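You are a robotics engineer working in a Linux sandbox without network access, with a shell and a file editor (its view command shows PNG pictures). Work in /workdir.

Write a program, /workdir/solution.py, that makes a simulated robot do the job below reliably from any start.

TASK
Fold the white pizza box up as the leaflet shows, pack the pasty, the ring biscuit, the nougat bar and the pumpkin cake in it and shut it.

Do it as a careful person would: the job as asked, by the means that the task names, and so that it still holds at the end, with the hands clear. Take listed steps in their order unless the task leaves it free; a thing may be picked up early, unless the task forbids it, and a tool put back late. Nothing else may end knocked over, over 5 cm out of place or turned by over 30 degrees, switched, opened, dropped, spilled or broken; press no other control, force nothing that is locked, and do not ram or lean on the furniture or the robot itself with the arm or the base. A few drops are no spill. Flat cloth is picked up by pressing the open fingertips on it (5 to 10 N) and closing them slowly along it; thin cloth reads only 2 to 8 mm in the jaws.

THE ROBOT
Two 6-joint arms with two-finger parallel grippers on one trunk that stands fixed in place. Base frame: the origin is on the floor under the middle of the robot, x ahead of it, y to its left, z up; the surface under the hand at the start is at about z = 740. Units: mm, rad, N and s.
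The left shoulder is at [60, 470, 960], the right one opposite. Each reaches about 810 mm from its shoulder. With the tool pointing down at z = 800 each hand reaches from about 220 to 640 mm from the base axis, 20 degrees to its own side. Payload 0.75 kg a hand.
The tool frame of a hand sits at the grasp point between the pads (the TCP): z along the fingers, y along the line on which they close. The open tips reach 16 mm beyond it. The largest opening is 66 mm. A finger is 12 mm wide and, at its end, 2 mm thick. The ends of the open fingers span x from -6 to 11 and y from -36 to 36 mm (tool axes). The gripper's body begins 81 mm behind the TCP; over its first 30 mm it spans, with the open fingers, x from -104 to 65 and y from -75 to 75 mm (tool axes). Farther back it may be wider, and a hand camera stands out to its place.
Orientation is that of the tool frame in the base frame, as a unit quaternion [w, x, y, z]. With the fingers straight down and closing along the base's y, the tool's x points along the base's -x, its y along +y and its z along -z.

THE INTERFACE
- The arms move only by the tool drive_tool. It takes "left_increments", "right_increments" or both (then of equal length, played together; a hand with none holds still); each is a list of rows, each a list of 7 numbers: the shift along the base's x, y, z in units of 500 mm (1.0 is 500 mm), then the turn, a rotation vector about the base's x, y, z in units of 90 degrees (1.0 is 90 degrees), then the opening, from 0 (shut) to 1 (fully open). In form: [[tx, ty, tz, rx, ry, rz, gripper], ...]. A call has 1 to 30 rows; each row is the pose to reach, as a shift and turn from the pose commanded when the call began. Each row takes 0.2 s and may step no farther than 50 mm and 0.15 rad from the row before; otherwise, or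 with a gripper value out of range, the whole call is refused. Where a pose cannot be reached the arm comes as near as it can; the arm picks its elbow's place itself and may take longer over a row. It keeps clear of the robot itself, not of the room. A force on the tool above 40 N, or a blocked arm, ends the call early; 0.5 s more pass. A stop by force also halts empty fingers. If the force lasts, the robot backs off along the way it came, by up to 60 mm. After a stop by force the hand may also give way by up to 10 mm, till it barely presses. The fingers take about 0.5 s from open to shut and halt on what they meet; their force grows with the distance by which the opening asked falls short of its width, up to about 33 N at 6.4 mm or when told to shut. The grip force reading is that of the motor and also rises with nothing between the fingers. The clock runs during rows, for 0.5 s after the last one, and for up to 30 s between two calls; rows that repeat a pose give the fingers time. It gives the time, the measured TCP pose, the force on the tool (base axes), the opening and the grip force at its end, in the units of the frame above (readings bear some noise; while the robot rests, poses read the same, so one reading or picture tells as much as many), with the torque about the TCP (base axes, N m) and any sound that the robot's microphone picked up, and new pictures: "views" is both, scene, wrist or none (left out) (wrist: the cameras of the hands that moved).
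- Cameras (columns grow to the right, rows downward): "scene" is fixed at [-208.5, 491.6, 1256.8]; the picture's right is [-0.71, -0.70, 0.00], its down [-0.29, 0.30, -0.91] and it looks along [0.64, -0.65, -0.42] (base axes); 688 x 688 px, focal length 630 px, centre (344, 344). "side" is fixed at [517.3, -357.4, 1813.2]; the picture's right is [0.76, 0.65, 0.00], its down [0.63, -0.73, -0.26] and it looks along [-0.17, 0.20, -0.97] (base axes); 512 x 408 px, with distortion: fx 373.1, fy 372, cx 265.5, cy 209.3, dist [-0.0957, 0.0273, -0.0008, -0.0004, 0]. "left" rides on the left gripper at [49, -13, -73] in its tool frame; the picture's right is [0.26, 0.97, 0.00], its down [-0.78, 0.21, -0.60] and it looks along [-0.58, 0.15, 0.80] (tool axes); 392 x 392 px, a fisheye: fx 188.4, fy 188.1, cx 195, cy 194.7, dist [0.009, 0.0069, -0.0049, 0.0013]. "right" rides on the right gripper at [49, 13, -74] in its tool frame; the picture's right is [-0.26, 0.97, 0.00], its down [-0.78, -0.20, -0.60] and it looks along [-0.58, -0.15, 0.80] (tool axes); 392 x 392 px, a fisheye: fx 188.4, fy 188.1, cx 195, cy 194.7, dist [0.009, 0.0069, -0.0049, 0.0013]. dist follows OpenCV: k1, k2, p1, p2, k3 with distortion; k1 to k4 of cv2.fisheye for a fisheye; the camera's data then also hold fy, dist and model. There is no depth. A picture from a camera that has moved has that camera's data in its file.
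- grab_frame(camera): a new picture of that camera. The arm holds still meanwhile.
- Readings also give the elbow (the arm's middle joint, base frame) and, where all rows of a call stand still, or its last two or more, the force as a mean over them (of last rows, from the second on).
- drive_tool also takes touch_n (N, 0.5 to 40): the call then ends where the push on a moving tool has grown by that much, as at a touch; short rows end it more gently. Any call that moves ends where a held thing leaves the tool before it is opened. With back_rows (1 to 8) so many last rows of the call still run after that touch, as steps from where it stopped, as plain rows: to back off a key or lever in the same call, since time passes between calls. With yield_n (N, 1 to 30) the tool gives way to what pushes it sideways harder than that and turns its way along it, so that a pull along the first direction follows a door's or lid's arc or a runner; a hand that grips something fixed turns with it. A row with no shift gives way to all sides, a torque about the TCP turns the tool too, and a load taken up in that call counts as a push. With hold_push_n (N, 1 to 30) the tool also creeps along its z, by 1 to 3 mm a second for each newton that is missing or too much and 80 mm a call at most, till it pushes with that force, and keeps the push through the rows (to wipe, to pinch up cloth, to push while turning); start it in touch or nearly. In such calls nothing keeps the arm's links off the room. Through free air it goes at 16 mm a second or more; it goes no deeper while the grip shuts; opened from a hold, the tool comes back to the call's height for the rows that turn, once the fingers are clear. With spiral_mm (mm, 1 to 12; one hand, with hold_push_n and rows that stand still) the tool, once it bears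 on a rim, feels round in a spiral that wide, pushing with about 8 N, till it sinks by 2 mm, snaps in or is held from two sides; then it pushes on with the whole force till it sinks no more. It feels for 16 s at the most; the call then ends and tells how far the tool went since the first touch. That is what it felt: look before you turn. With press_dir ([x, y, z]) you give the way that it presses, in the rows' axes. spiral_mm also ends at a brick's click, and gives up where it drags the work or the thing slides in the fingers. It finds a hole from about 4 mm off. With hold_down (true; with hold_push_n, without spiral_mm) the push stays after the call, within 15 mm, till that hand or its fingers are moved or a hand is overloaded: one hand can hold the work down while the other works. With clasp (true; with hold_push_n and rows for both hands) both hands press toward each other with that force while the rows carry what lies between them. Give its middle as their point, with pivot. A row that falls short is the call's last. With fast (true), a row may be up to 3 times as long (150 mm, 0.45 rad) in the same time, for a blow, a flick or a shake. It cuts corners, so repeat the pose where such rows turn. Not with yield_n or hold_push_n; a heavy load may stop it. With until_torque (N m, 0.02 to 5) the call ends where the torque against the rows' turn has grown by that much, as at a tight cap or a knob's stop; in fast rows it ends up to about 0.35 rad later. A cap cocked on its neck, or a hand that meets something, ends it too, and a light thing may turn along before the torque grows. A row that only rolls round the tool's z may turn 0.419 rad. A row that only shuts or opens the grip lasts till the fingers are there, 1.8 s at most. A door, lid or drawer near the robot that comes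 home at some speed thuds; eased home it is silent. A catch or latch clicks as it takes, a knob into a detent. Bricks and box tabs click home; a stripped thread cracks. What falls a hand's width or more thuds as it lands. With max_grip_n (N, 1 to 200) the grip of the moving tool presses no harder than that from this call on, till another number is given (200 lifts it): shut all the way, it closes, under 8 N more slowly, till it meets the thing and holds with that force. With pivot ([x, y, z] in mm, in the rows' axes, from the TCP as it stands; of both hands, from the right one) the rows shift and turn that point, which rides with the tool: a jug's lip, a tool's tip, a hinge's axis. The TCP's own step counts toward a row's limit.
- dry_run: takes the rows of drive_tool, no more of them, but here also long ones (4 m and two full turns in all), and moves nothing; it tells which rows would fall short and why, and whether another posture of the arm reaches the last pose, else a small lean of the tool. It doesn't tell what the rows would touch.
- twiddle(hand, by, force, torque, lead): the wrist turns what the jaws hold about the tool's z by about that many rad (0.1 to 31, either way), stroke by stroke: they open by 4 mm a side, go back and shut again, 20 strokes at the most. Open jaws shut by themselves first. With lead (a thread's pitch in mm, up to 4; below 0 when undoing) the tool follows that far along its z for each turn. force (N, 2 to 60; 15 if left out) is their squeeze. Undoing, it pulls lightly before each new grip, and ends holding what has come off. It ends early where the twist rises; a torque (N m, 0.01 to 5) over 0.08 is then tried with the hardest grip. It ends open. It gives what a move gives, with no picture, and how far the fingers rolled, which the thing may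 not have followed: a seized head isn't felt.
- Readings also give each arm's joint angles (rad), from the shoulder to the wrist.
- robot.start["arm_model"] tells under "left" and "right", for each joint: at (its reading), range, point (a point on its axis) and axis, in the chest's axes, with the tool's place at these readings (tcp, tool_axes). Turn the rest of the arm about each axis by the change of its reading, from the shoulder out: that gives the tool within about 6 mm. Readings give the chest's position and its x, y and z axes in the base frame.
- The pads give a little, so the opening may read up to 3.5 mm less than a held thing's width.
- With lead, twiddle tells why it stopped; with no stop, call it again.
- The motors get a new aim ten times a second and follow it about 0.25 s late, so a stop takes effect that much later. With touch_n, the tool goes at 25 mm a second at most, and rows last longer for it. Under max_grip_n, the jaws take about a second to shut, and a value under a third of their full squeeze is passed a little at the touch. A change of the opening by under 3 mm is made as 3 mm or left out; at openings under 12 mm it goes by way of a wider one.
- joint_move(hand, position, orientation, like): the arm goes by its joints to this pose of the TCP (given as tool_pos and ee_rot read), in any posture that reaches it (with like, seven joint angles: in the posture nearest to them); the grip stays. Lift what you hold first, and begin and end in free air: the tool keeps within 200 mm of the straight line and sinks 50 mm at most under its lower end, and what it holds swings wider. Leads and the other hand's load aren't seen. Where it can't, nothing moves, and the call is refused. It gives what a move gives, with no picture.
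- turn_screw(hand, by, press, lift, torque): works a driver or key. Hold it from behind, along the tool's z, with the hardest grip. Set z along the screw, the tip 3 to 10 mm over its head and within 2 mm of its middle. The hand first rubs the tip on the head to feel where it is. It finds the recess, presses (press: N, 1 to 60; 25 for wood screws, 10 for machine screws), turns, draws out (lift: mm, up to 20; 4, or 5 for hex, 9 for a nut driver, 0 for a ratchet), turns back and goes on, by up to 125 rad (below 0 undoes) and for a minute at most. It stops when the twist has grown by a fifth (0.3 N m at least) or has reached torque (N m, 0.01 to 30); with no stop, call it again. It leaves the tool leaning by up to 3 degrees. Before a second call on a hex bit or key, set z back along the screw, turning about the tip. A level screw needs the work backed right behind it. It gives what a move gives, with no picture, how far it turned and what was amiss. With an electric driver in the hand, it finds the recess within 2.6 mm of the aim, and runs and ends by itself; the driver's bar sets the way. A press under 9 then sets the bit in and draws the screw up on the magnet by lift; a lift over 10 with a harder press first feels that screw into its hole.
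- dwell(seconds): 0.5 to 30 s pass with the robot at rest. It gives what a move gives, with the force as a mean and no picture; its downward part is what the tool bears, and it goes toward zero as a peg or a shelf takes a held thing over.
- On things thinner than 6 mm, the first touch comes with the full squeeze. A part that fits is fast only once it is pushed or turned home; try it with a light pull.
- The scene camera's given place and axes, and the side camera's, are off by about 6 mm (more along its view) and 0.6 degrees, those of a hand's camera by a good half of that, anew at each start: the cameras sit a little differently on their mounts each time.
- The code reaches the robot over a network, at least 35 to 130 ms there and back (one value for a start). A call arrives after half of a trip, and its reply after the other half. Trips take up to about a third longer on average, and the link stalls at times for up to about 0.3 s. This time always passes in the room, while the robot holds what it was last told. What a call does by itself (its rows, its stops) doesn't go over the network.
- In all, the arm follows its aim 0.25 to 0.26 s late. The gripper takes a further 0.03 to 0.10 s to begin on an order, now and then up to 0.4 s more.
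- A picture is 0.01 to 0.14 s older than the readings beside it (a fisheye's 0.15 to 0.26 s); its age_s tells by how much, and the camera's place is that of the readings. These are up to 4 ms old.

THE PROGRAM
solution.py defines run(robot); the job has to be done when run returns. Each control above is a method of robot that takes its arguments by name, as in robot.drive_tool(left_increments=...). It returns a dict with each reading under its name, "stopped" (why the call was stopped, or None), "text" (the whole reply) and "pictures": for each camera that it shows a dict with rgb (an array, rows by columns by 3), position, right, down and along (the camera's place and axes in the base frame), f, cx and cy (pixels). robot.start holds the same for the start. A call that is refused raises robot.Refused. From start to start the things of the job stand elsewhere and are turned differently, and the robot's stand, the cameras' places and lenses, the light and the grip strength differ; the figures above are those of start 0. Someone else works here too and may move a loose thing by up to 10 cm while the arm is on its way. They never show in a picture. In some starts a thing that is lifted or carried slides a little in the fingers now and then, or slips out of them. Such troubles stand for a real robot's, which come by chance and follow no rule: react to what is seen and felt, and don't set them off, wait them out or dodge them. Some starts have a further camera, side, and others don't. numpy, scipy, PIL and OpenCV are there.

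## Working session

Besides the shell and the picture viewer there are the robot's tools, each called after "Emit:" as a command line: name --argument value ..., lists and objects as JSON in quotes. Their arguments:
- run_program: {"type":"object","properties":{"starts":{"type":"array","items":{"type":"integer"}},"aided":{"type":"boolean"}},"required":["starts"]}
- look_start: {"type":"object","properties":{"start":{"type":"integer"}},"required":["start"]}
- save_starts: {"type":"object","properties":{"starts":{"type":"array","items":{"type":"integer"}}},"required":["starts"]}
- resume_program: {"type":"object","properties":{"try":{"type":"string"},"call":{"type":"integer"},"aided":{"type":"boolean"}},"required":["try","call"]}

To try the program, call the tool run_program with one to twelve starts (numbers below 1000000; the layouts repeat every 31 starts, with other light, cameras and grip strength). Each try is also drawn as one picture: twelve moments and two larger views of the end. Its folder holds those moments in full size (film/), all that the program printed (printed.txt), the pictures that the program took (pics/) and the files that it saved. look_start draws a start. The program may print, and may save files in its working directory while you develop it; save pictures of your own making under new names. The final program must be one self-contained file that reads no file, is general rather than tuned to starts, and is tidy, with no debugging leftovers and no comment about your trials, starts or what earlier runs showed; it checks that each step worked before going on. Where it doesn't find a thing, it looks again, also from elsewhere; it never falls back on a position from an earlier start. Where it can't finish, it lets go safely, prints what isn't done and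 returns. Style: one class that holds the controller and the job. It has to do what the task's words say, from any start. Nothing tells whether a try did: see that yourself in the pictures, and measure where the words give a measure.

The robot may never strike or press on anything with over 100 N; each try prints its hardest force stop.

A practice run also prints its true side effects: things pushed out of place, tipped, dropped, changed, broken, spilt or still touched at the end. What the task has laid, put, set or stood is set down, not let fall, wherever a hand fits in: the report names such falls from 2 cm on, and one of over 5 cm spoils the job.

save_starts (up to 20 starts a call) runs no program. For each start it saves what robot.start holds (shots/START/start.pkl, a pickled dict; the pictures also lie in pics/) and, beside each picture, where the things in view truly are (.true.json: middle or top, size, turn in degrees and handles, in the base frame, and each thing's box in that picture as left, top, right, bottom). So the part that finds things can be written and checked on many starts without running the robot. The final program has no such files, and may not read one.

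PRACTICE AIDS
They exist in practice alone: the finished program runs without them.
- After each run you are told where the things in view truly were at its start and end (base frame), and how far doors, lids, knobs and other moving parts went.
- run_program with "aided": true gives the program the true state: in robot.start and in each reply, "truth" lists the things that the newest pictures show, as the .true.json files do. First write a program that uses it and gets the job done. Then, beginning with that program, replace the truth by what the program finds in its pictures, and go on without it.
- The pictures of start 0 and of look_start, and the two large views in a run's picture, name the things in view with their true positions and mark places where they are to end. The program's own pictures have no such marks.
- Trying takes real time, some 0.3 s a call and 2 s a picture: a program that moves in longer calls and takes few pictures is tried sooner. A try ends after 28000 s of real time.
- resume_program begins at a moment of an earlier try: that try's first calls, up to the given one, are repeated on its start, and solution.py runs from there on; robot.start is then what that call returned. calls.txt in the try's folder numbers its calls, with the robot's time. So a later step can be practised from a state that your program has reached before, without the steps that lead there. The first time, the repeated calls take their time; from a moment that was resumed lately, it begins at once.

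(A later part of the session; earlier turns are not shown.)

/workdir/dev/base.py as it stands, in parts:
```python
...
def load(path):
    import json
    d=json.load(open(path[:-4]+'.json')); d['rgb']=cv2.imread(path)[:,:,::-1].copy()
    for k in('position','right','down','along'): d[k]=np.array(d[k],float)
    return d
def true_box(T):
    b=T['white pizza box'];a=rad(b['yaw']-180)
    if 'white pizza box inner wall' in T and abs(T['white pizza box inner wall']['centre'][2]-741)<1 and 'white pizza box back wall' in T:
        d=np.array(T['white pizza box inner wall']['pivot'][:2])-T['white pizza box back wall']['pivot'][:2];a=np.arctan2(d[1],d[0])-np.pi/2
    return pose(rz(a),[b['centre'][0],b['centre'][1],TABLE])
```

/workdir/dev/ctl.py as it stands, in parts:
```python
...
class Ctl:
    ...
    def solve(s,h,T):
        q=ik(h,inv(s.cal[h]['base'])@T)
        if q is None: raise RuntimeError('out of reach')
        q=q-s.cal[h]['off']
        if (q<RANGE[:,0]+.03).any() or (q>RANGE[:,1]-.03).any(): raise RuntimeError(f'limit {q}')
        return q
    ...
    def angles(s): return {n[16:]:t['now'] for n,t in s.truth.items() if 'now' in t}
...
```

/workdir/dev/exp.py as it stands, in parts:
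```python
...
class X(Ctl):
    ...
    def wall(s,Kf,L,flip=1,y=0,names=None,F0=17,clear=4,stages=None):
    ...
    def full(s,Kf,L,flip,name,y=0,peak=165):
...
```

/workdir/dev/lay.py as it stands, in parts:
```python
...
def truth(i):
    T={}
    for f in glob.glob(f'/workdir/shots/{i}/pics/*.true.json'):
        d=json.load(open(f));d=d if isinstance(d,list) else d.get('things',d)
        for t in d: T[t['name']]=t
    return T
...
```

View /workdir/dev/m1.png

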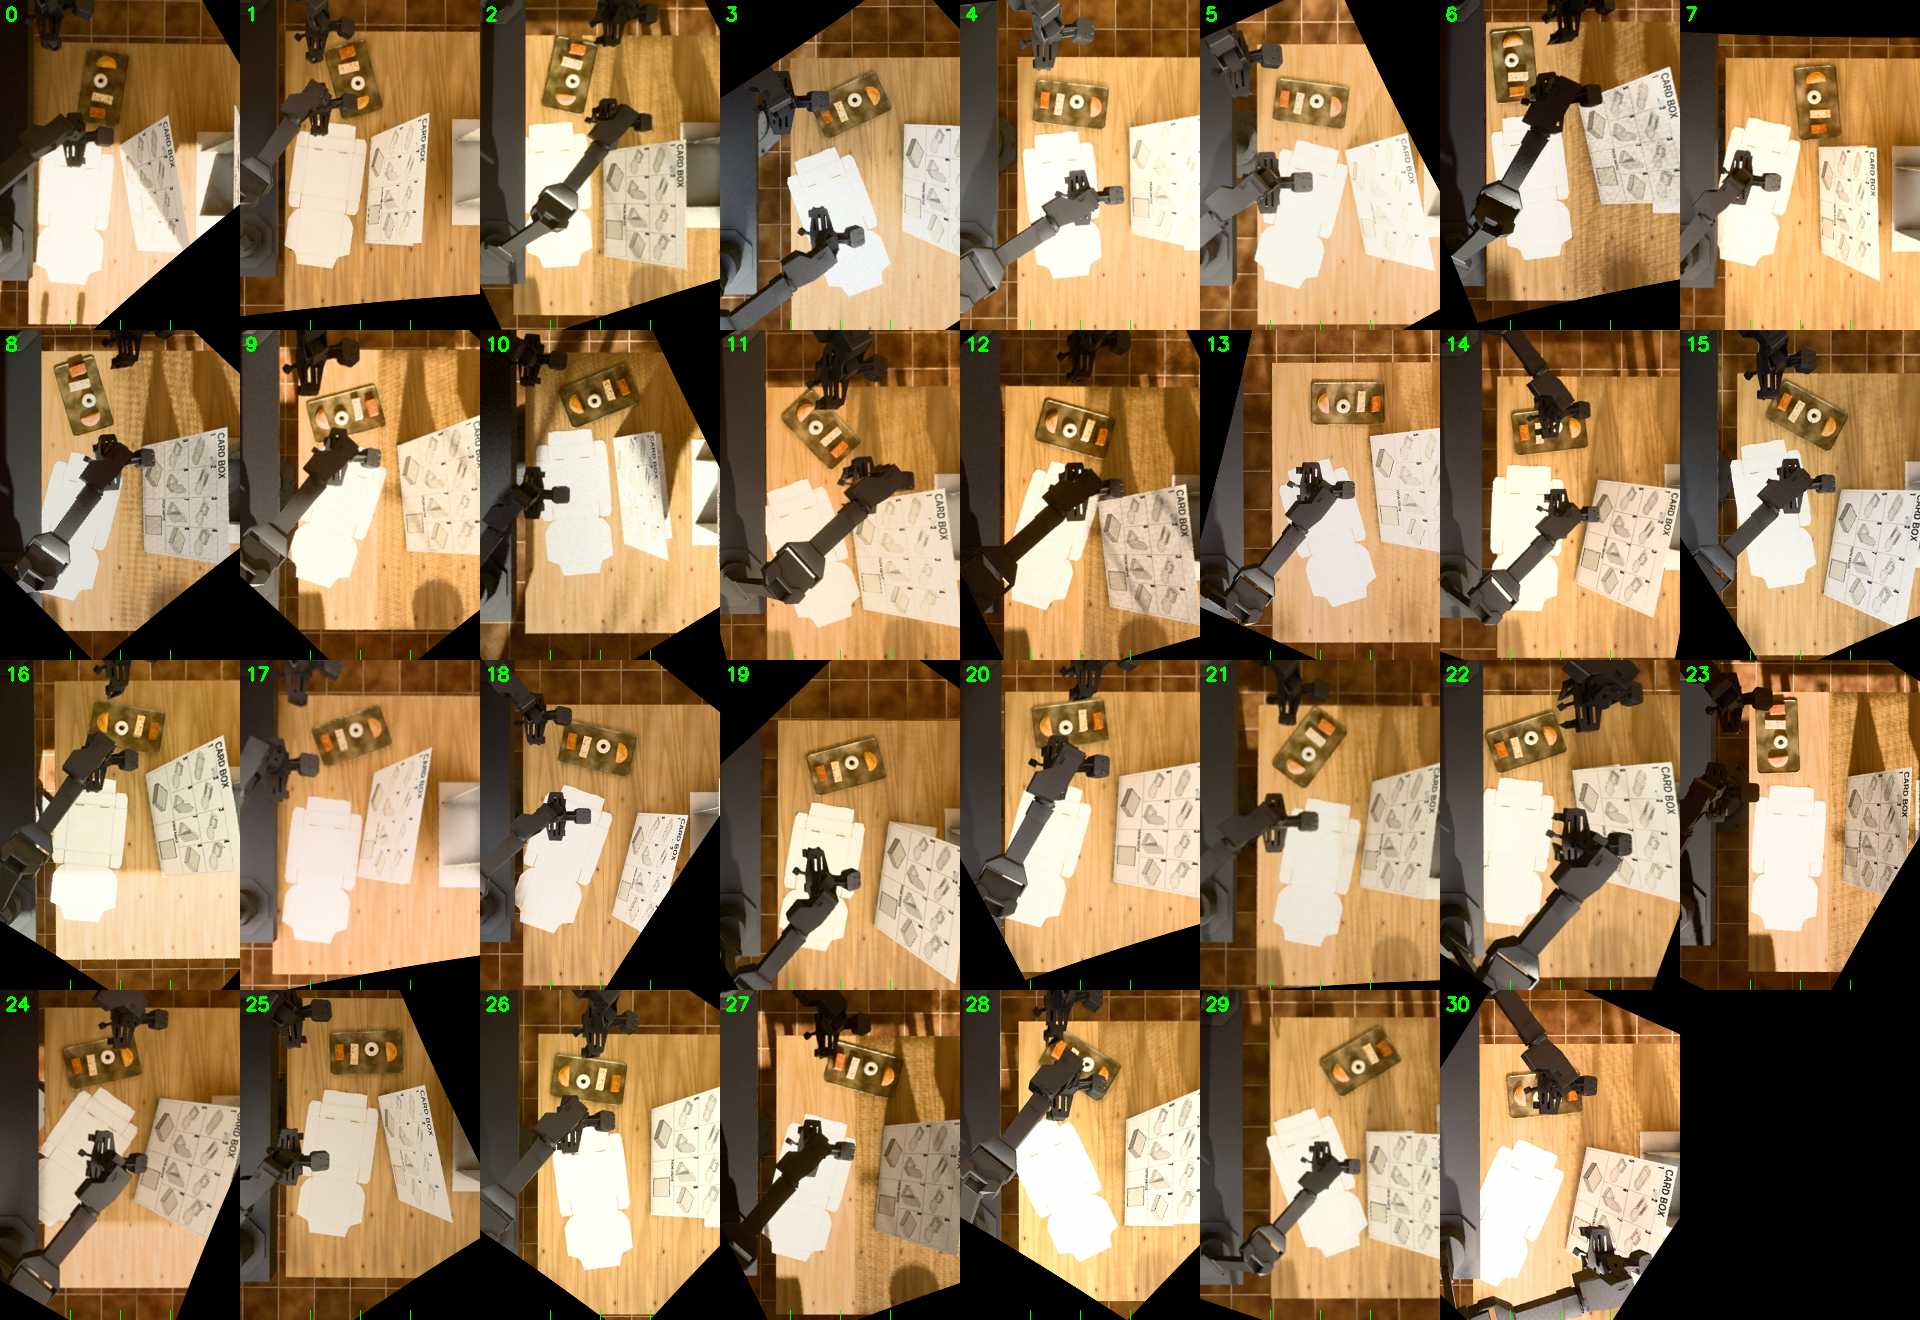

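```bash
cd /workdir; cat > dev/p_geo.py <<'E'
"""Folds the pizza box, packs the four foods in it and shuts it.

Units are mm, N and s; angles of panels and of the hand's lean are in degrees. Poses are 4 x 4 matrices.
The box frame has its origin under the middle of the base, x toward the left side and y toward the front wall.
"""
import cv2
import numpy as np
from scipy.ndimage import map_coordinates
from scipy.optimize import least_squares
from scipy.spatial.transform import Rotation

rad, deg, norm = np.radians, np.degrees, np.linalg.norm
TABLE = 740.0
DOWN = np.diag([-1.0, 1.0, -1.0])


# ---------------------------------------------------------------- geometry

def rx(a):
    return np.array([[1, 0, 0], [0, np.cos(a), -np.sin(a)], [0, np.sin(a), np.cos(a)]])


def ry(a):
    return np.array([[np.cos(a), 0, np.sin(a)], [0, 1, 0], [-np.sin(a), 0, np.cos(a)]])


def rz(a):
    return np.array([[np.cos(a), -np.sin(a), 0], [np.sin(a), np.cos(a), 0], [0, 0, 1]])


def rexp(vector):
    return cv2.Rodrigues(np.array(vector, float))[0]


def rlog(R):
    return Rotation.from_matrix(R).as_rotvec()


def pose(R=np.eye(3), p=(0, 0, 0)):
    T = np.eye(4)
    T[:3, :3], T[:3, 3] = R, p
    return T


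def planar(x, y, angle, z=0.0):
    return pose(rz(rad(angle)), [x, y, z])


def heading(T):
    return deg(np.arctan2(T[1, 0], T[0, 0]))


def twist(x):
    """The pose of a shift x[:3] and a turn x[3:6]."""
    return pose(rexp(x[3:6]), x[:3])


def untwist(T):
    return np.r_[T[:3, 3], rlog(T[:3, :3])]


def inv(T):
    return pose(T[:3, :3].T, -T[:3, :3].T @ T[:3, 3])


def apply(T, points):
    return np.asarray(points, float) @ T[:3, :3].T + T[:3, 3]


def unit(v):
    return np.asarray(v, float) / (norm(v, axis=-1, keepdims=True) + 1e-12)


def lifted(points, z):
    points = np.asarray(points, float)
    return np.concatenate([points, np.full(points.shape[:-1] + (1,), z)], -1)


def apart(A, B):
    """Distance and angle (rad) between two poses."""
    return norm(A[:3, 3] - B[:3, 3]), norm(rlog(B[:3, :3] @ A[:3, :3].T))


def blend(A, B, s):
    return pose(rexp(rlog(B[:3, :3] @ A[:3, :3].T) * s) @ A[:3, :3], A[:3, 3] + (B[:3, 3] - A[:3, 3]) * s)


def between(A, B, step, turn):
    """Poses from A (left out) to B in steps no longer than step and turn (rad)."""
    d, a = apart(A, B)
    n = int(max(d / step, a / turn)) + 1
    return [blend(A, B, i / n) for i in range(1, n + 1)]


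# ---------------------------------------------------------------- arms

SIGN = {'left': -1, 'right': 1}
SHOULDER = {'left': np.array([60, 470, 960.0]), 'right': np.array([60, -470, 960.0])}
UPPER_ARM, FOREARM, HAND = np.array([59.55, 0, 300]), 300.0, 199.7
LIMITS = np.array([[-3.054, 3.054], [-1.815, 1.2217], [0.035, 3.106], [-3.054, 3.054], [-1.832, 2.199],
                   [-3.054, 3.054]])
BAND = np.array([3.5, 9.5, 9, 4, 5.5, 3]) * 1e-3      # rad by which friction makes each joint trail
SAG = np.array([0, 55, 23, 80, 85, 0]) * 1e-3         # rad of sag for each metre of the hand's lever
STIFFNESS = np.array([150, 210, 210, 100, 150, 100.0])  # N m / rad
# Spread of an arm's unknown errors: joint zeros, place of its base, place of its camera.
ARM_SPREAD = np.r_[[0.04] * 6, [3.0] * 3, [0.006] * 3, [3.5] * 3, [0.007] * 3]
TIP = np.array([2.5, 0, 16])                          # between the fingertips, in the tool frame
OPEN = 66.0


def chain(hand, q):
    """Tool pose, and a point on and the direction of each joint's axis."""
    s = SIGN[hand]
    R1 = rz(s * q[0])
    R2 = R1 @ ry(q[1])
    R3 = R2 @ ry(q[2])
    R4 = R3 @ rz(s * q[3])
    R5 = R4 @ ry(q[4])
    elbow = SHOULDER[hand] + R2 @ UPPER_ARM
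    wrist = elbow + R3[:, 2] * FOREARM
    points = np.array([SHOULDER[hand], SHOULDER[hand], elbow, wrist, wrist, wrist])
    axes = np.array([s * R1[:, 2], R1[:, 1], R1[:, 1], s * R3[:, 2], R4[:, 1], s * R5[:, 2]])
    return pose(R5 @ rz(s * q[5]), wrist + R5[:, 2] * HAND), points, axes


def forward(hand, q):
    return chain(hand, q)[0]


def jacobian(hand, q):
    T, points, axes = chain(hand, q)
    return np.cross(axes, T[:3, 3] - points).T


def inverse(hand, T):
    """Joint angles with the elbow up, or None where the pose is too far."""
    s = SIGN[hand]
    w = T[:3, 3] - T[:3, 2] * HAND - SHOULDER[hand]
    d, upper, bend = norm(w), norm(UPPER_ARM), np.arctan2(UPPER_ARM[0], UPPER_ARM[2])
    if not 150 < d < upper + FOREARM:
        return None
    azimuth = np.arctan2(w[1], w[0])
    q1 = np.arctan2(np.hypot(w[0], w[1]), w[2]) - np.arccos((upper**2 + d**2 - FOREARM**2) / (2 * upper * d)) - bend
    q2 = np.pi - np.arccos((upper**2 + FOREARM**2 - d**2) / (2 * FOREARM * upper)) + bend
    M = (rz(azimuth) @ ry(q1 + q2)).T @ T[:3, :3]
    return np.array([s * azimuth, q1, q2, s * np.arctan2(M[1, 2], M[0, 2]), np.arccos(np.clip(M[2, 2], -1, 1)),
                     s * np.arctan2(M[2, 1], -M[2, 0])])


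def true_tool(hand, q, errors):
    return pose(rexp(errors[9:12]), errors[6:9]) @ forward(hand, q + errors[:6])


# ---------------------------------------------------------------- the blank

def mirrored(outline):
    return [(-u, v) for u, v in outline][::-1]


HALF_WIDTH, HALF_LENGTH, WALL, CARD = 91.3, 95.6, 50.8, 2.0
SIDE = [(HALF_WIDTH, -92.8), (142.1, -92.8), (142.1, 92.8), (HALF_WIDTH, 92.8)]
FRONT_EAR = [(94, 92.8), (140.6, 92.8), (140.6, 132.5), (129.5, 153.2), (94, 153.2)]
BACK_EAR = [(94, -92.8), (94, -149.2), (129.5, -149.2), (140.6, -128.5), (140.6, -92.8)]
WING = [(87.1, -151), (87.1, -322.5), (131, -305), (131, -197.4), (124.5, -183.5), (115, -169.5), (103, -157.5)]
# Each panel of the flat blank: parent, a point on its crease, the crease's direction, outline (anticlockwise).
PANELS = {
    'base': (None, (0, 0), (1, 0), [(-HALF_WIDTH, -HALF_LENGTH), (HALF_WIDTH, -HALF_LENGTH),
                                    (HALF_WIDTH, HALF_LENGTH), (-HALF_WIDTH, HALF_LENGTH)]),
    'left side': ('base', (HALF_WIDTH, 0), (0, -1), SIDE),
    'right side': ('base', (-HALF_WIDTH, 0), (0, 1), mirrored(SIDE)),
    'left front ear': ('left side', (117, 92.8), (1, 0), FRONT_EAR),
    'right front ear': ('right side', (-117, 92.8), (1, 0), mirrored(FRONT_EAR)),
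    'left back ear': ('left side', (117, -92.8), (-1, 0), BACK_EAR),
    'right back ear': ('right side', (-117, -92.8), (-1, 0), mirrored(BACK_EAR)),
    'front wall': ('base', (0, HALF_LENGTH), (1, 0),
                   [(-92.3, HALF_LENGTH), (92.3, HALF_LENGTH), (92.3, 146.3), (-92.3, 146.3)]),
    'wall top': ('front wall', (0, 146.3), (1, 0), [(-89.4, 146.3), (89.4, 146.3), (89.4, 152), (-89.4, 152)]),
    'inner wall': ('wall top', (0, 152), (1, 0), [(-89.4, 152), (89.4, 152), (85.8, 201.8), (-85.8, 201.8)]),
    'back wall': ('base', (0, -HALF_LENGTH), (-1, 0),
                  [(-92.3, -146.3), (92.3, -146.3), (92.3, -HALF_LENGTH), (-92.3, -HALF_LENGTH)]),
    'lid': ('back wall', (0, -146.3), (-1, 0), [(-87.1, -329), (87.1, -329), (87.1, -146.3), (-87.1, -146.3)]),
    'left lid wing': ('lid', (87.1, -237), (0, -1), WING),
    'right lid wing': ('lid', (-87.1, -237), (0, 1), mirrored(WING)),
    'lid flap': ('lid', (0, -329), (-1, 0), [(-71.6, -371), (71.6, -371), (83, -329), (-83, -329)]),
}


def panel_poses(angles):
    """Where each panel goes from its place in the flat blank, for these angles of the creases."""
    poses = {'base': np.eye(4)}
    for name, (parent, point, axis, _) in PANELS.items():
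        if parent:
            R, p = rexp(lifted(axis, 0) * rad(angles.get(name, 0.0))), lifted(point, CARD / 2)
            poses[name] = poses[parent] @ pose(R, p - R @ p)
    return poses


def along_outline(outline, step):
    """Points along a polygon, with its direction at each."""
    corners = np.array(outline, float)
    points, directions = [], []
    for a, b in zip(corners, np.roll(corners, -1, 0)):
        n = max(int(norm(b - a) / step), 1)
        points += [a + (b - a) * (i + 0.5) / n for i in range(n)]
        directions += [unit(b - a)] * n
    return np.array(points), np.array(directions)


def dense(outline):
    corners = np.array(outline, float)
    return np.vstack([np.linspace(a, b, 8, endpoint=False) for a, b in zip(corners, np.roll(corners, -1, 0))])


RIMS = [along_outline(panel[3], 5.0) for panel in PANELS.values()]
RIM_PANEL = np.concatenate([[i] * len(points) for i, (points, _) in enumerate(RIMS)])
RIM_POINT, RIM_DIRECTION = (np.vstack(part) for part in zip(*RIMS))
FACES = {name: lifted(dense(panel[3]), CARD / 2) for name, panel in PANELS.items()}


# ---------------------------------------------------------------- pictures

def camera_pose(picture):
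    u, _, v = np.linalg.svd(np.array([picture['right'], picture['down'], picture['along']], float).T)
    return pose(u @ v, picture['position'])


def project(picture, X):
    """Pixels of points given in the camera's frame."""
    if picture.get('model') == 'fisheye':
        k = picture['dist']
        r = np.hypot(X[..., 0], X[..., 1]) + 1e-9
        t = np.minimum(np.arctan2(r, X[..., 2]), 1.5)
        scale = t * np.polyval([k[3], k[2], k[1], k[0], 1], t * t) / r
        x, y = X[..., 0] * scale, X[..., 1] * scale
    else:
        z = np.maximum(X[..., 2], 1.0)
        x, y = X[..., 0] / z, X[..., 1] / z
        if picture.get('model'):
            k1, k2, p1, p2, k3 = picture['dist']
            r2 = np.minimum(x * x + y * y, 1.5)
            scale = np.polyval([k3, k2, k1, 1], r2)
            x, y = (x * scale + 2 * p1 * x * y + p2 * (r2 + 2 * x * x),
                    y * scale + p1 * (r2 + 2 * y * y) + 2 * p2 * x * y)
    return np.stack([picture['f'] * x + picture['cx'], picture.get('fy', picture['f']) * y + picture['cy']], -1)


def in_view(picture, px, margin=6):
    rows, columns = picture['rgb'].shape[:2]
    ok = (px > margin).all(-1) & (px[..., 0] < columns - 1 - margin) & (px[..., 1] < rows - 1 - margin)
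    if picture.get('model') == 'fisheye':
        ok &= np.hypot(px[..., 0] - picture['cx'], px[..., 1] - picture['cy']) < 205 - margin
    return ok


def sample(image, px):
    return map_coordinates(image, [px[..., 1], px[..., 0]], order=1, mode='nearest')


def channels(picture):
    """Red, green and blue, lightly smoothed."""
    return np.moveaxis(cv2.GaussianBlur(picture['rgb'].astype(np.float32), (0, 0), 0.7), 2, 0)


def top_view(picture, camera, frame, xs, ys):
    """The picture laid on the x-y plane of a frame (rows follow ys), and where it shows that plane."""
    px = project(picture, apply(inv(camera) @ frame, lifted(np.dstack(np.meshgrid(xs, ys)), 0))).astype(np.float32)
    image = cv2.remap(picture['rgb'].astype(np.float32), px[..., 0], px[..., 1], cv2.INTER_LINEAR)
    return image, in_view(picture, px)


def box_mask(picture, T, angles, zoom=2):
    """The box's silhouette, T being its pose in the camera's frame."""
    mask = np.zeros(np.array(picture['rgb'].shape[:2]) * zoom, np.uint8)
    for name, P in panel_poses(angles).items():
        px = (project(picture, apply(T @ P, FACES[name])) + 0.5) * zoom - 0.5
        cv2.fillPoly(mask, [np.int32(np.clip(px, -9000, 9000) * 8)], 1, shift=3)
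    return mask


def rim_points(T, angles, panel, points):
    P = T @ np.array(list(panel_poses(angles).values()))
    return np.einsum('nij,nj->ni', P[panel, :3, :3], points) + P[panel, :3, 3]


def silhouette(picture, T, angles):
    """Points of the panels' rims that lie on the silhouette: panel, place in the blank, pixel, outward normal."""
    eyes = np.array([inv(T @ P)[2, 3] for P in panel_poses(angles).values()])
    points = np.c_[RIM_POINT, np.where(eyes[RIM_PANEL] > 1, CARD - 0.3, 0.3)]
    px = project(picture, rim_points(T, angles, RIM_PANEL, points))
    ahead = project(picture, rim_points(T, angles, RIM_PANEL, points + lifted(RIM_DIRECTION, 0))) - px
    normal = unit(np.c_[ahead[:, 1], -ahead[:, 0]])
    mask = box_mask(picture, T, angles).astype(np.float32)
    cover = sample(mask, (px[:, None] + normal[:, None] * np.array([-6, -4, -2, 2, 4, 6])[:, None] + 0.25) * 2)
    before, behind = cover[:, :3].mean(1), cover[:, 3:].mean(1)
    normal *= np.sign(before - behind)[:, None]
    ok = (np.abs(before - behind) > 0.9) & in_view(picture, px) & (norm(ahead, axis=1) > 0.12)
    return RIM_PANEL[ok], points[ok], px[ok], normal[ok]


def card_edges(red, blue, px, normal, reach):
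    """Along each normal, the offset of the clearest step from white card to table, and whether there is one."""
    s = np.arange(-reach - 4, reach + 4.01, 0.5)
    line = px[:, None] + normal[:, None] * s[None, :, None]
    r, b = sample(red, line), sample(blue, line)
    whiteness = b / (r + 8)
    fall = b[:, 2:-6] - b[:, 6:-2]
    likely = (r[:, 8:] > 0.4 * r[:, :-8]) & (r[:, 8:] > 50) & (whiteness[:, :-8] > whiteness[:, 8:] + 0.06)
    score = fall * likely * (1 - 0.3 * np.abs(s[4:-4]) / reach)
    rows, best = np.arange(len(px))[:, None], 4 + np.argmax(score[:, 4:-4], 1)[:, None]
    near = np.arange(-3, 4)
    weight = np.maximum(fall[rows, best + near] - 0.4 * fall[rows, best], 0)
    offset = s[best[:, 0] + 4] + (weight * near * 0.5).sum(1) / (weight.sum(1) + 1e-6)
    return offset, score[rows, best][:, 0] > 14


def fit_outline(picture, place, spread, reaches):
    """Fits the box's silhouette to a picture.

    place(x) gives the box's pose in the camera's frame and its angles; x starts at zero, with this spread.
    Returns x, its information matrix, the number of points that lie on an edge, and their share of all.
    """
    red, _, blue = channels(picture)
    spread = np.r_[spread, 0.4]                       # the last one: pixels by which glare widens the card
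    x, information, hits, share = np.zeros(len(spread)), np.eye(len(spread)), 0, 0.0
    for reach in reaches:
        panel, points, px, normal = silhouette(picture, *place(x[:-1] * spread[:-1]))
        if len(px) < 20:
            break
        offset, found = card_edges(red, blue, px, normal, reach)
        target, tried = px + normal * offset[:, None], len(px)
        found &= in_view(picture, target)
        panel, points, target, normal = panel[found], points[found], target[found], normal[found]

        def misses(y):
            at = project(picture, rim_points(*place(y[:-1] * spread[:-1]), panel, points))
            return ((at - target) * normal).sum(1) + y[-1] * spread[-1]

        miss = misses(x)
        J = np.array([misses(x + 0.02 * e) - miss for e in np.eye(len(x))]).T / 0.02
        step = np.zeros(len(x))
        for scale in np.maximum(reach * np.array([0.6, 0.4, 0.25, 0.17, 0.17, 0.17]), 0.5):
            weight = 1 / (1 + ((miss + J @ step) / scale) ** 2) / (0.6 + scale) ** 2
            information = J.T @ (J * weight[:, None])
            step = np.linalg.solve(information + np.eye(len(x)), -J.T @ (miss * weight) - x)
        x = x + step
        hits = int((np.abs(miss + J @ step) < 1).sum())
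        share = hits / tried
    covariance = np.linalg.inv(information + np.diag([1e-6] * (len(x) - 1) + [1])) * np.outer(spread, spread)
    return x[:-1] * spread[:-1], covariance[:-1, :-1], hits, share


def box_candidates(picture, camera, angles, count=4):
    """Places on the table where the picture looks most like the box, best first."""
    cell = 8.0
    xs, ys = np.arange(-150, 1150, cell), np.arange(-1000, 600, cell)
    image, seen = top_view(picture, camera, planar(0, 0, 0, TABLE), xs, ys)
    seen &= image[..., 0] > 70
    if seen.sum() < 500:
        return []
    whiteness = image[..., 2] / (image[..., 0] + 8)
    low, high = np.percentile(whiteness[seen], [25, 95])
    card = (np.clip(3 * (2 * whiteness - low - high) / (high - low + 0.05), -1, 1) * seen).astype(np.float32)
    shapes = [apply(P, FACES[name])[:, :2] for name, P in panel_poses(angles).items()]
    size, found = 53, []
    for angle in range(-60, 61, 4):
        inside = np.zeros((2 * size + 1,) * 2, np.uint8)
        for shape in shapes:
            cv2.fillPoly(inside, [np.int32((shape @ rz(rad(angle))[:2, :2].T / cell + size) * 8)], 1, shift=3)
        around = cv2.dilate(inside, np.ones((9, 9), np.uint8)) - inside
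        score = cv2.filter2D(card, -1, np.float32(inside / inside.sum() - around / around.sum()),
                             borderType=cv2.BORDER_CONSTANT)
        row, column = np.unravel_index(np.argmax(score), score.shape)
        found.append((score[row, column], planar(xs[column], ys[row], angle, TABLE)))
    best = []
    for _, B in sorted(found, key=lambda item: -item[0]):
        if all(apart(B, other)[0] > 40 or apart(B, other)[1] > 0.12 for other in best):
            best.append(B)
    return best[:count]
E
cat > dev/t6.py <<'E'
from p_geo import *
import lay,base,time
np.set_printoptions(precision=1,suppress=True,linewidth=200)
t=time.time()
for i in range(40):
    Bt=base.true_box(lay.truth(i));o=[]
    for cam in('right','scene','side','left'):
        c=base.load(f'/workdir/shots/{i}/pics/000_{cam}.png');C=camera_pose(c);best=None
        for B in box_candidates(c,C,{},3):
            wr=cam in('right','left')
            place=lambda x:(twist(x[:6])@inv(C)@B@planar(*x[6:9]),{})
            x,cov,hits,share=fit_outline(c,place,[8]*3+[.04 if wr else .01]*3+[20,20,4],(18,12,8,5,3))
            if best is None or hits>best[0]: best=(hits,share,B@planar(*x[6:9]))
        if best: E=inv(Bt)@best[2];o.append(f'{best[0]:3d} {best[1]:.2f} {norm(E[:2,3]):3.0f} {heading(E):3.0f}')
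    print(i,' | '.join(o))
print(time.time()-t)
E
cd dev; python3 t6.py | awk 'NR<=31 || NR==41'
```

```text
0 154 0.84   5  -0 | 193 0.63  15   0 |  66 0.25 335  15 |  62 0.35  81  23
1 308 0.94   8  -2 | 306 0.96   5  -0 | 299 0.95  10  -0 |  49 0.31  46  -2
2 290 0.92   4   0 | 300 0.94   8  -0 | 216 0.69   7  -0 |  37 0.27  87   9
3 241 0.75   3  -5 | 309 0.98   8  -0 | 282 0.90   4   0 |  74 0.33 110 -21
4 255 0.84   3  -3 | 304 0.97  11  -0 | 286 0.90   3   0 |  74 0.46  34  16
5 281 0.87   9  -2 | 316 0.99   1   0 | 279 0.88   2   0 |  71 0.31 103  38
6 273 0.86  21  -5 | 291 0.95   4   0 | 235 0.74   4   0 |  30 0.19  95  16
7 257 0.79  13   4 | 275 0.87  11   0 | 266 0.84   2  -0 |  39 0.15 691  77
8 238 0.87   3  -3 | 283 0.91   0  -0 | 220 0.70   5  -0 |  57 0.34 179  40
9 233 0.71  10   4 | 291 0.91   8   1 | 202 0.64   4  -0 |  97 0.46  36  19
10 263 0.81   2   2 | 315 0.99   4   0 | 280 0.89   7   0 | 129 0.81  49   6
11 262 0.83  11  -5 | 292 0.93   2  -0 | 236 0.74   3   0 | 126 0.91   8  -1
12 290 0.89   4  -1 | 209 0.68  20  -0 | 230 0.73   4  -0 |  31 0.14 182  62
13 240 0.76   3  -0 | 316 0.99   3  -0 | 257 0.81   6   0 |  63 0.61 436 -15
14 286 0.88   3  -0 | 172 0.56   2  -0 | 251 0.79   4  -0 |  44 0.27  40   5
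15 241 0.82   2   1 | 190 0.61   5  -0 | 278 0.88   7  -0 |  84 0.56   4   1
16 256 0.79   8   0 | 312 0.97   9   0 | 248 0.78  11   0 |  14 0.16  48 -34
17 273 0.86   5   0 | 304 0.98   5  -0 | 315 1.00  10   0 |  38 0.19 109  22
18 219 0.88   3   3 | 280 0.91   6  -0 | 264 0.84   8   0 | 101 0.66  37   3
19 271 0.84  11  -2 | 270 0.85  19  -0 | 274 0.87   4  -0 |  46 0.17 886  20
20 282 0.88  15   2 |  45 0.15 121  13 | 222 0.70   3   0 | 134 1.00  50   6
21 266 0.83   6  -1 | 294 0.94  19   1 | 304 0.97   6  -1 |  54 0.22 353  20
22 296 0.91   1  -0 | 100 0.33 408  13 | 220 0.69   5   0 | 116 1.00  18   1
23 154 0.48  19   0 | 309 0.97   6   1 | 302 0.96   7   0 |  96 0.45  92   3
24 225 0.69  11   3 | 222 0.81  14  -0 | 184 0.58   8   0 |  24 0.14 509  73
25 263 0.82  11   1 | 314 0.98  11   0 | 300 0.95   5  -0 | 108 0.90  45  -5
26 240 0.75   2   0 | 312 0.97   7   0 | 256 0.81   3  -0 |  74 0.27 443  13
27 249 0.77  11   6 |  55 0.18 350  78 | 261 0.82   7   0 |  22 0.15 120  26
28 239 0.74   7   1 | 286 0.91  25  -0 | 256 0.81   4   0 |  48 0.24 113 -26
29 261 0.80   3   1 | 316 0.99  18   0 | 285 0.90  14  -0 |  22 0.15 490  30
30 141 1.00   4  -1 |  39 0.12  17   5 | 234 0.74  14   0 |  42 0.27 115  30
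30.77033281326294
```

```bash
cd /workdir; cat > dev/p_ctl.py <<'E'


class Trouble(Exception):
    """A step can't be done or didn't work."""


class Packer:
    """Controls both arms and does the job."""

    def __init__(self, robot):
        self.robot = robot
        self.now = {}                                     # the latest readings
        self.note(robot.start)
        self.errors = {hand: np.zeros(18) for hand in SIGN}
        self.mount = {hand: inv(self.read(hand)) @ camera_pose(robot.start['pictures'][hand]) for hand in SIGN}
        self.command = {hand: self.read(hand) for hand in SIGN}
        self.aim = {hand: self.read(hand) for hand in SIGN}
        self.opening = {hand: OPEN for hand in SIGN}
        self.drift = {hand: np.zeros(6) for hand in SIGN}  # which way each joint went last, -1 to 1
        self.bias = {hand: np.zeros(6) for hand in SIGN}
        self.box = None
        self.angles = {}

    # ------------------------------------------------------------ moving the arms

    def note(self, reply):
        self.now.update({key: value for key, value in reply.items() if key != 'pictures'})

    def call(self, control, **arguments):
        reply = getattr(self.robot, control)(**arguments)
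        self.note(reply)
        return reply

    def read(self, hand):
        w, x, y, z = self.now[hand + '_ee_rot']
        return pose(Rotation.from_quat([x, y, z, w]).as_matrix(), self.now[hand + '_tool_pos'])

    def gap(self, hand):
        return self.now[hand + '_finger_gap']

    def joints(self, hand):
        """The joint readings, refined by the finer reading of the tool's position."""
        q = np.delete(self.now[hand + '_joint angles'], 2)
        J, miss = jacobian(hand, q), self.now[hand + '_tool_pos'] - forward(hand, q)[:3, 3]
        return q + J.T @ np.linalg.solve(J @ J.T + 400 * np.eye(3), miss)

    def tool(self, hand):
        return true_tool(hand, self.joints(hand), self.errors[hand])

    def camera(self, hand):
        return self.tool(hand) @ self.mount[hand] @ twist(self.errors[hand][12:])

    def reach(self, hand, T):
        """Joint readings at which the tool truly is at T, or None."""
        errors = self.errors[hand]
        q = inverse(hand, inv(twist(errors[6:12])) @ T)
        if q is None:
            return None
        q -= errors[:6]
        return q if ((q > LIMITS[:, 0] + 0.05) & (q < LIMITS[:, 1] - 0.05)).all() and q[2] > 0.35 else None

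    def solve(self, hand, T):
        q = self.reach(hand, T)
        if q is None:
            raise Trouble(f'the {hand} hand can not reach {T[:3, 3].round()}')
        return q

    def strain(self, hand, path):
        """How far the wrist has to roll for a path; infinite where the arm can't follow it."""
        qs = [self.reach(hand, T) for T in path]
        if any(q is None for q in qs) or np.ptp([q[5] for q in qs]) > 3.3:
            return np.inf
        return max(abs(q[5]) for q in qs)

    def synchronise(self, hand):
        """Rises a little by a joint move, after which the commanded pose is known exactly."""
        T = planar(0, 0, 0, 10) @ self.read(hand)
        x, y, z, w = Rotation.from_matrix(T[:3, :3]).as_quat()
        self.call('joint_move', hand=hand, position=T[:3, 3].tolist(), orientation=[w, x, y, z],
                  like=list(self.now[hand + '_joint angles']))
        self.command[hand] = T
        self.aim[hand] = self.tool(hand)

    def drive(self, hand, commands, openings, **options):
        """Sends commanded poses as rows. Returns why it was stopped, or None."""
        rows, last = [], self.command[hand]
        for T, opening in zip(commands, openings):
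            rows += [(step, opening) for step in between(last, T, 45, 0.14)]
            last = T
        while rows:
            start, part = self.command[hand], rows[:30]
            increments = [[*((T[:3, 3] - start[:3, 3]) / 500), *(rlog(T[:3, :3] @ start[:3, :3].T) / (np.pi / 2)),
                           float(np.clip(opening / OPEN, 0, 1))] for T, opening in part]
            stopped = self.call('drive_tool', **{hand + '_increments': increments}, **options)['stopped']
            self.command[hand], self.opening[hand] = part[-1]
            if stopped:
                self.command[hand] = self.read(hand)
                return stopped
            rows = rows[30:]
        return None

    def follow(self, hand, path, openings=None, press=None, onward=False, learn=False, **options):
        """Takes the tool along true poses, making up for the joints' sag and friction.

        press is the downward force for each pose (or one for all); onward starts from the last aim instead of
        from where the tool is; learn corrects later moves by how this one ended.
        """
        openings = [self.opening[hand]] * len(path) if openings is None else list(openings)
        previous = self.solve(hand, self.aim[hand]) if onward else self.joints(hand)
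        commands, run = [], np.zeros(6)
        for T, force in zip(path, np.broadcast_to(0 if press is None else press, len(path))):
            q = self.solve(hand, T)
            step, previous = q - previous, q
            self.drift[hand] = np.clip(self.drift[hand] + step / 0.0012, -1, 1)
            run = np.where(run * step < 0, 0, run) + step
            F, points, axes = chain(hand, q)
            lever = (np.cross((F[:3, 3] + points[3]) / 2 - points, [0, 0, -1]) * axes).sum(1) / 1000
            band = (BAND + [0, 0.023 * lever[1], 0, 0, 0, 0]) * (1 if press is None else 0.7)
            aim = q - SAG * lever + self.bias[hand] - jacobian(hand, q)[2] * force / 1000 / STIFFNESS
            commands.append(forward(hand, aim + band * self.drift[hand]))
        self.aim[hand] = path[-1]
        if press is None:
            self.drift[hand] *= 0.3
            commands += [commands[-1], forward(hand, aim + band * self.drift[hand])]
            openings += openings[-1:] * 2
        stopped = self.drive(hand, commands, openings, **options)
        if learn and not stopped:
            self.bias[hand] += np.clip(q - self.joints(hand), -0.01, 0.01) * 0.6 * (np.abs(run) > 0.002)
        return stopped

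    def line(self, hand, T, opening=None, step=25, hold=0, **options):
        start = self.aim[hand] if options.get('onward') else self.tool(hand)
        path = between(start, T, step, 0.09) + [T] * hold
        return self.follow(hand, path, None if opening is None else [opening] * len(path), **options)

    def settle(self, hand, T, tolerance=1.0):
        for _ in range(3):
            if norm((self.tool(hand) - T)[:2, 3]) > tolerance:
                self.follow(hand, [T], learn=True)

    def travel(self, hand, T, opening=None, over=100):
        """Goes to T, crossing at least so high above the table."""
        here = self.tool(hand)
        opening = self.opening[hand] if opening is None else opening
        if norm((T - here)[:2, 3]) < 60 and apart(here, T)[1] < 0.6:
            stopped = self.line(hand, T, opening)
        else:
            first, last = here.copy(), T.copy()
            first[2, 3], last[2, 3] = max(here[2, 3], TABLE + over), max(T[2, 3], TABLE + over)
            q0 = self.reach(hand, first)
            q0, q1 = self.joints(hand) if q0 is None else q0, self.solve(hand, last)
            n = int(max(apart(first, last)[0] / 35, np.abs(q1 - q0).max() / 0.12)) + 1
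            path = []
            for s in np.linspace(0, 1, n + 1):
                F = true_tool(hand, q0 + (q1 - q0) * s, self.errors[hand])
                level = planar(0, 0, 0, first[2, 3] + (last - first)[2, 3] * s - F[2, 3]) @ F
                path.append(F if self.reach(hand, level) is None else level)
            path = [blend(here, path[0], 0.5)] + path + [blend(last, T, 0.5), T]
            stopped = self.follow(hand, path, [self.opening[hand]] * 2 + [opening] * (len(path) - 2))
        if stopped or apart(self.tool(hand), T)[0] > 15:
            self.synchronise(hand)
            raise Trouble(f'the {hand} hand was held up on its way')

    def park(self, hand):
        self.travel(hand, pose(DOWN, [330, -350 * SIGN[hand], TABLE + 230]), over=160)
E
cat > dev/p_see.py <<'E'

    # ------------------------------------------------------------ calibrating

    def picture(self, name):
        """A new picture of a camera, and where that camera is."""
        picture = self.call('grab_frame', camera=name)['pictures'][name]
        return picture, self.camera(name) if name in SIGN else camera_pose(picture)

    def fit_freely(self, picture, camera, box):
        """The box's pose in the camera's frame, trusting neither: pose, covariance, hits, share."""
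        start = inv(camera) @ box
        x, _, _, _ = fit_outline(picture, lambda x: (twist(x[:6]) @ start @ planar(*x[6:]), self.angles),
                                 [8] * 3 + [0.04] * 3 + [20, 20, 4], (22, 15, 10, 6))
        start = twist(x[:6]) @ start @ planar(*x[6:])
        x, covariance, hits, share = fit_outline(picture, lambda x: (twist(x) @ start, self.angles),
                                                 [10] * 3 + [0.04] * 3, (4, 3, 3))
        return twist(x) @ start, covariance, hits, share

    def search_box(self, views):
        """Finds the box anywhere on the table, roughly. Returns whether it did."""
        best = (0, None)
        for picture, camera in views:
            for box in box_candidates(picture, camera, self.angles, 3):
                T, _, hits, share = self.fit_freely(picture, camera, box)
                found = camera @ T
                if share > 0.45 and hits > best[0] and found[2, 2] > 0.98 and abs(found[2, 3] - TABLE) < 45:
                    best = (hits, planar(*found[:2, 3], heading(found), TABLE))
        if best[0] > 80:
            self.box = best[1]
        return best[0] > 80

    def adjust(self, sights):
        """Fits the arms' errors and the box's place to sights of the box. Returns each sight's misfit."""
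        hands = sorted({sight[0] for sight in sights})
        whiten = [np.linalg.inv(np.linalg.cholesky(covariance + np.diag([0.4] * 3 + [0.0015] * 3) ** 2))
                  for _, _, _, covariance in sights]

        def residuals(x):
            box = planar(*x[:3], TABLE)
            errors = dict(zip(hands, x[3:].reshape(-1, 18) * ARM_SPREAD))
            parts = []
            for (hand, q, T, _), W in zip(sights, whiten):
                camera = true_tool(hand, q, errors[hand]) @ self.mount[hand] @ twist(errors[hand][12:])
                parts.append(W @ untwist(T @ inv(box) @ camera))
            return np.concatenate(parts + [x[3:]])

        x = np.concatenate([self.box[:2, 3], [heading(self.box)]] + [self.errors[hand] / ARM_SPREAD for hand in hands])
        fit = least_squares(residuals, x, loss='soft_l1', f_scale=2.0, max_nfev=30)
        self.box = planar(*fit.x[:3], TABLE)
        self.errors.update(zip(hands, fit.x[3:].reshape(-1, 18) * ARM_SPREAD))
        return norm(fit.fun[:6 * len(sights)].reshape(-1, 6), axis=1)

    def viewpoints(self, hand):
        """Varied tool poses from which a hand's camera sees the blank."""
        if hand == 'right':
            anchor = self.box
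            plan = [(0, -60, 210, 0, 0, 0), (0, 40, 150, -45, 0, 25), (-20, 60, 170, -90, -25, 0),
                    (0, -40, 130, -90, 28, 0), (0, -150, 150, -110, 0, -20), (-40, -260, 140, 20, 0, 0),
                    (0, -250, 150, 90, -15, -20), (-20, -120, 130, 90, 28, 0), (0, -30, 140, 100, -28, 0),
                    (0, 20, 140, 140, 0, -25), (-30, -80, 130, 170, 0, 0), (-60, -30, 130, 0, -10, -30)]
        else:
            front = apply(self.box, [0, 120, 0])
            anchor = planar(np.clip(front[0] - 40, 300, 420), max(front[1] + 40, 20), 0, TABLE)
            plan = [(0, 80, 230, -90, 0, 0), (-40, 0, 150, -60, 0, 10), (0, -60, 130, -20, -10, 25),
                    (40, -70, 150, -130, -25, 25), (0, -40, 130, -90, 10, 30), (100, 60, 190, -110, -20, 10),
                    (-40, 120, 180, -75, 10, -10), (-20, -80, 140, -160, -10, 30)]
        for x, y, height, turn, lean_x, lean_y in plan:
            R = rexp(rad([-lean_y, lean_x, 0])) @ rz(rad(turn)) @ DOWN
            p = apply(anchor, [x, y, height])
            p[0] = max(p[0], 290 - min(lean_x, 0) * 1.5)
            for _ in range(8):
                if self.reach(hand, pose(R, p)) is not None:
                    yield pose(R, p)
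                    break
                p[:2] += 15 * unit((SHOULDER[hand] - p)[:2])

    def calibrate(self):
        """Learns from pictures of the flat blank how the hands truly stand against their readings."""
        pictures = self.robot.start['pictures']
        views = [(picture, camera_pose(picture)) for picture in pictures.values()]
        for hand in SIGN:
            self.synchronise(hand)
        self.park('left')
        if not self.search_box(views):
            self.find_box()
        for _ in range(3):
            sights = []
            for hand in ('right', 'left'):
                for T in list(self.viewpoints(hand)):
                    self.travel(hand, T)
                    picture, camera = self.picture(hand)
                    seen, covariance, hits, share = self.fit_freely(picture, camera, self.box)
                    if hits > 50 and share > 0.5:
                        sights.append((hand, self.joints(hand), seen, covariance))
                        misfit = self.adjust(sights)
                self.park(hand)
            good = [sight[0] for sight, miss in zip(sights, misfit) if miss < 6] if sights else []
            if good.count('right') >= 9 and good.count('left') >= 5:
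                self.adjust([sight for sight, miss in zip(sights, misfit) if miss < 6])
                return
            self.errors = {hand: np.zeros(18) for hand in SIGN}
            self.find_box()
        raise Trouble('the pictures of the blank do not agree')

    def find_box(self):
        """Looks for the box all over the table, from several places."""
        for y in (-300, -120, -450):
            self.travel('right', pose(DOWN, [340, y, TABLE + 260]), over=160)
            if self.search_box([self.picture(name) for name in self.robot.start['pictures'] if name != 'left']):
                return
        raise Trouble('the box is not to be seen')
E
cat > dev/p_job.py <<'E'
E
cat > dev/build.sh <<'E'
#!/bin/bash
cd /workdir/dev; cat p_geo.py p_ctl.py p_see.py p_job.py > packer.py; python3 -c "import packer"
E
chmod +x dev/build.sh; cat > dev/har.py <<'E'
"""dev harness round packer.Packer"""
from packer import *
import packer,pickle,time,traceback,base
np.set_printoptions(precision=1,suppress=True,linewidth=200)
OUTF=None
def say(*a):
    global OUTF
    if OUTF is None: OUTF=open('out.txt','w')
    print(*a,file=OUTF,flush=True)
SHORT={'left side':'Ls','right side':'Rs','left front ear':'Lf','right front ear':'Rf','left back ear':'Lb','right back ear':'Rb','front wall':'F','wall top':'A','inner wall':'B','back wall':'K','lid':'L','left lid wing':'Lw','right lid wing':'Rw','lid flap':'P'}
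class Dev(Packer):
    show=()
    def __init__(s,robot,state=None):
        Dev.last=s;s.truth={};s.n=0;s.log=[];s.states={}
        if state:
            s.robot=robot;s.now={};s.__dict__.update(pickle.load(open(f'/workdir/runs/{state[0]}/states.pkl','rb'))[state[1]]);s.note(robot.start)
        else: super().__init__(robot)
    def note(s,r):
        super().note(r)
        for t in r.get('truth',[]): s.truth[t['name']]=t
    def call(s,control,**k):
        r=super().call(control,**k);s.n+=1
        if r.get('stopped'): say('STOP',s.n,r['stopped'][:90])
        for l in r.get('text','').split('\n'):
            if 'sound' in l or 'hear' in l or 'microphone' in l: say('SOUND',s.n,l[:100])
        return r
    def picture(s,name):
        p,c=super().picture(name)
        s.log.append(dict(name=name,p=p,cam=c,n=s.n,q={h:s.joints(h) for h in SIGN},tool={h:s.tool(h) for h in SIGN},gap={h:s.gap(h) for h in SIGN},truth=dict(s.truth),box=s.box,angles=dict(s.angles)));return p,c
    def mark(s,tag):
        s.states[s.n]=pickle.loads(pickle.dumps({k:v for k,v in s.__dict__.items() if k not in('robot','log','states','show')}));say('MARK',tag,s.n,'t',s.now['t'])
    def tangles(s): return {n[16:]:t['now'] for n,t in s.truth.items() if 'now' in t}
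    def tbox(s): return base.true_box(s.truth)
    def st(s,tag,hand='right',K=np.eye(4),flip=None):
        if 'white pizza box' not in s.truth: return say(tag,s.gap(hand),s.now[hand+'_force'])
        b=s.tbox();A=s.tangles();T=inv(b@K)@s.tool(hand);g=s.gap(hand);a,c=sorted([apply(T,TIP+[0,k*g/2,0]) for k in(1,-1)],key=lambda p:p[0])
        say(tag,a,c,'g',g,s.now[hand+'_grip_force'],'F',np.round(s.now[hand+'_force']),' '.join(f'{v}{A.get(k,0):.0f}' for k,v in SHORT.items() if v in s.show),'box',b[:2,3],round(heading(b)))
    def save(s): pickle.dump(s.log,open('log.pkl','wb'));pickle.dump(s.states,open('states.pkl','wb'))
def main(f):
    def run(robot):
        try: f(robot)
        except Exception: say(traceback.format_exc()[-600:])
        finally: Dev.last.save()
    return run
E
cat > dev/o.sh <<'E'
#!/bin/bash
# o.sh [n]: out.txt of the last n runs
for d in $(ls -d /workdir/runs/* | tail -${1:-1}); do basename $d; cat $d/out.txt | sed 's/  */ /g; s/\[ /[/g; s/\.0\b//g; s/\. / /g; s/\.\]/]/g; s/, / /g' | cut -c1-220; done
E
dev/build.sh; cat > solution.py <<'E'
import sys; sys.path.insert(0,'/workdir/dev')
from har import *
class D(Dev):
    def fit_freely(s,*a):
        r=super().fit_freely(*a);s.fits.append(f'{r[2]}/{r[3]:.2f}');return r
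    def adjust(s,sights):
        s.sights=sights;s.m=super().adjust(sights);return s.m
@main
def run(robot):
    c=D(robot);c.fits=[];t=time.process_time()
    try: c.calibrate()
    finally:
        say(' '.join(c.fits[-20:]));say(c.m);say(c.box[:2,3],heading(c.box),c.tbox()[:2,3],heading(c.tbox()),time.process_time()-t)
        for h in SIGN: say(h,c.errors[h]*np.r_[[1e3]*6,1,1,1,1e3,1e3,1e3,1,1,1,1e3,1e3,1e3])
    c.mark('cal')
E
```

```text
(no output)
```

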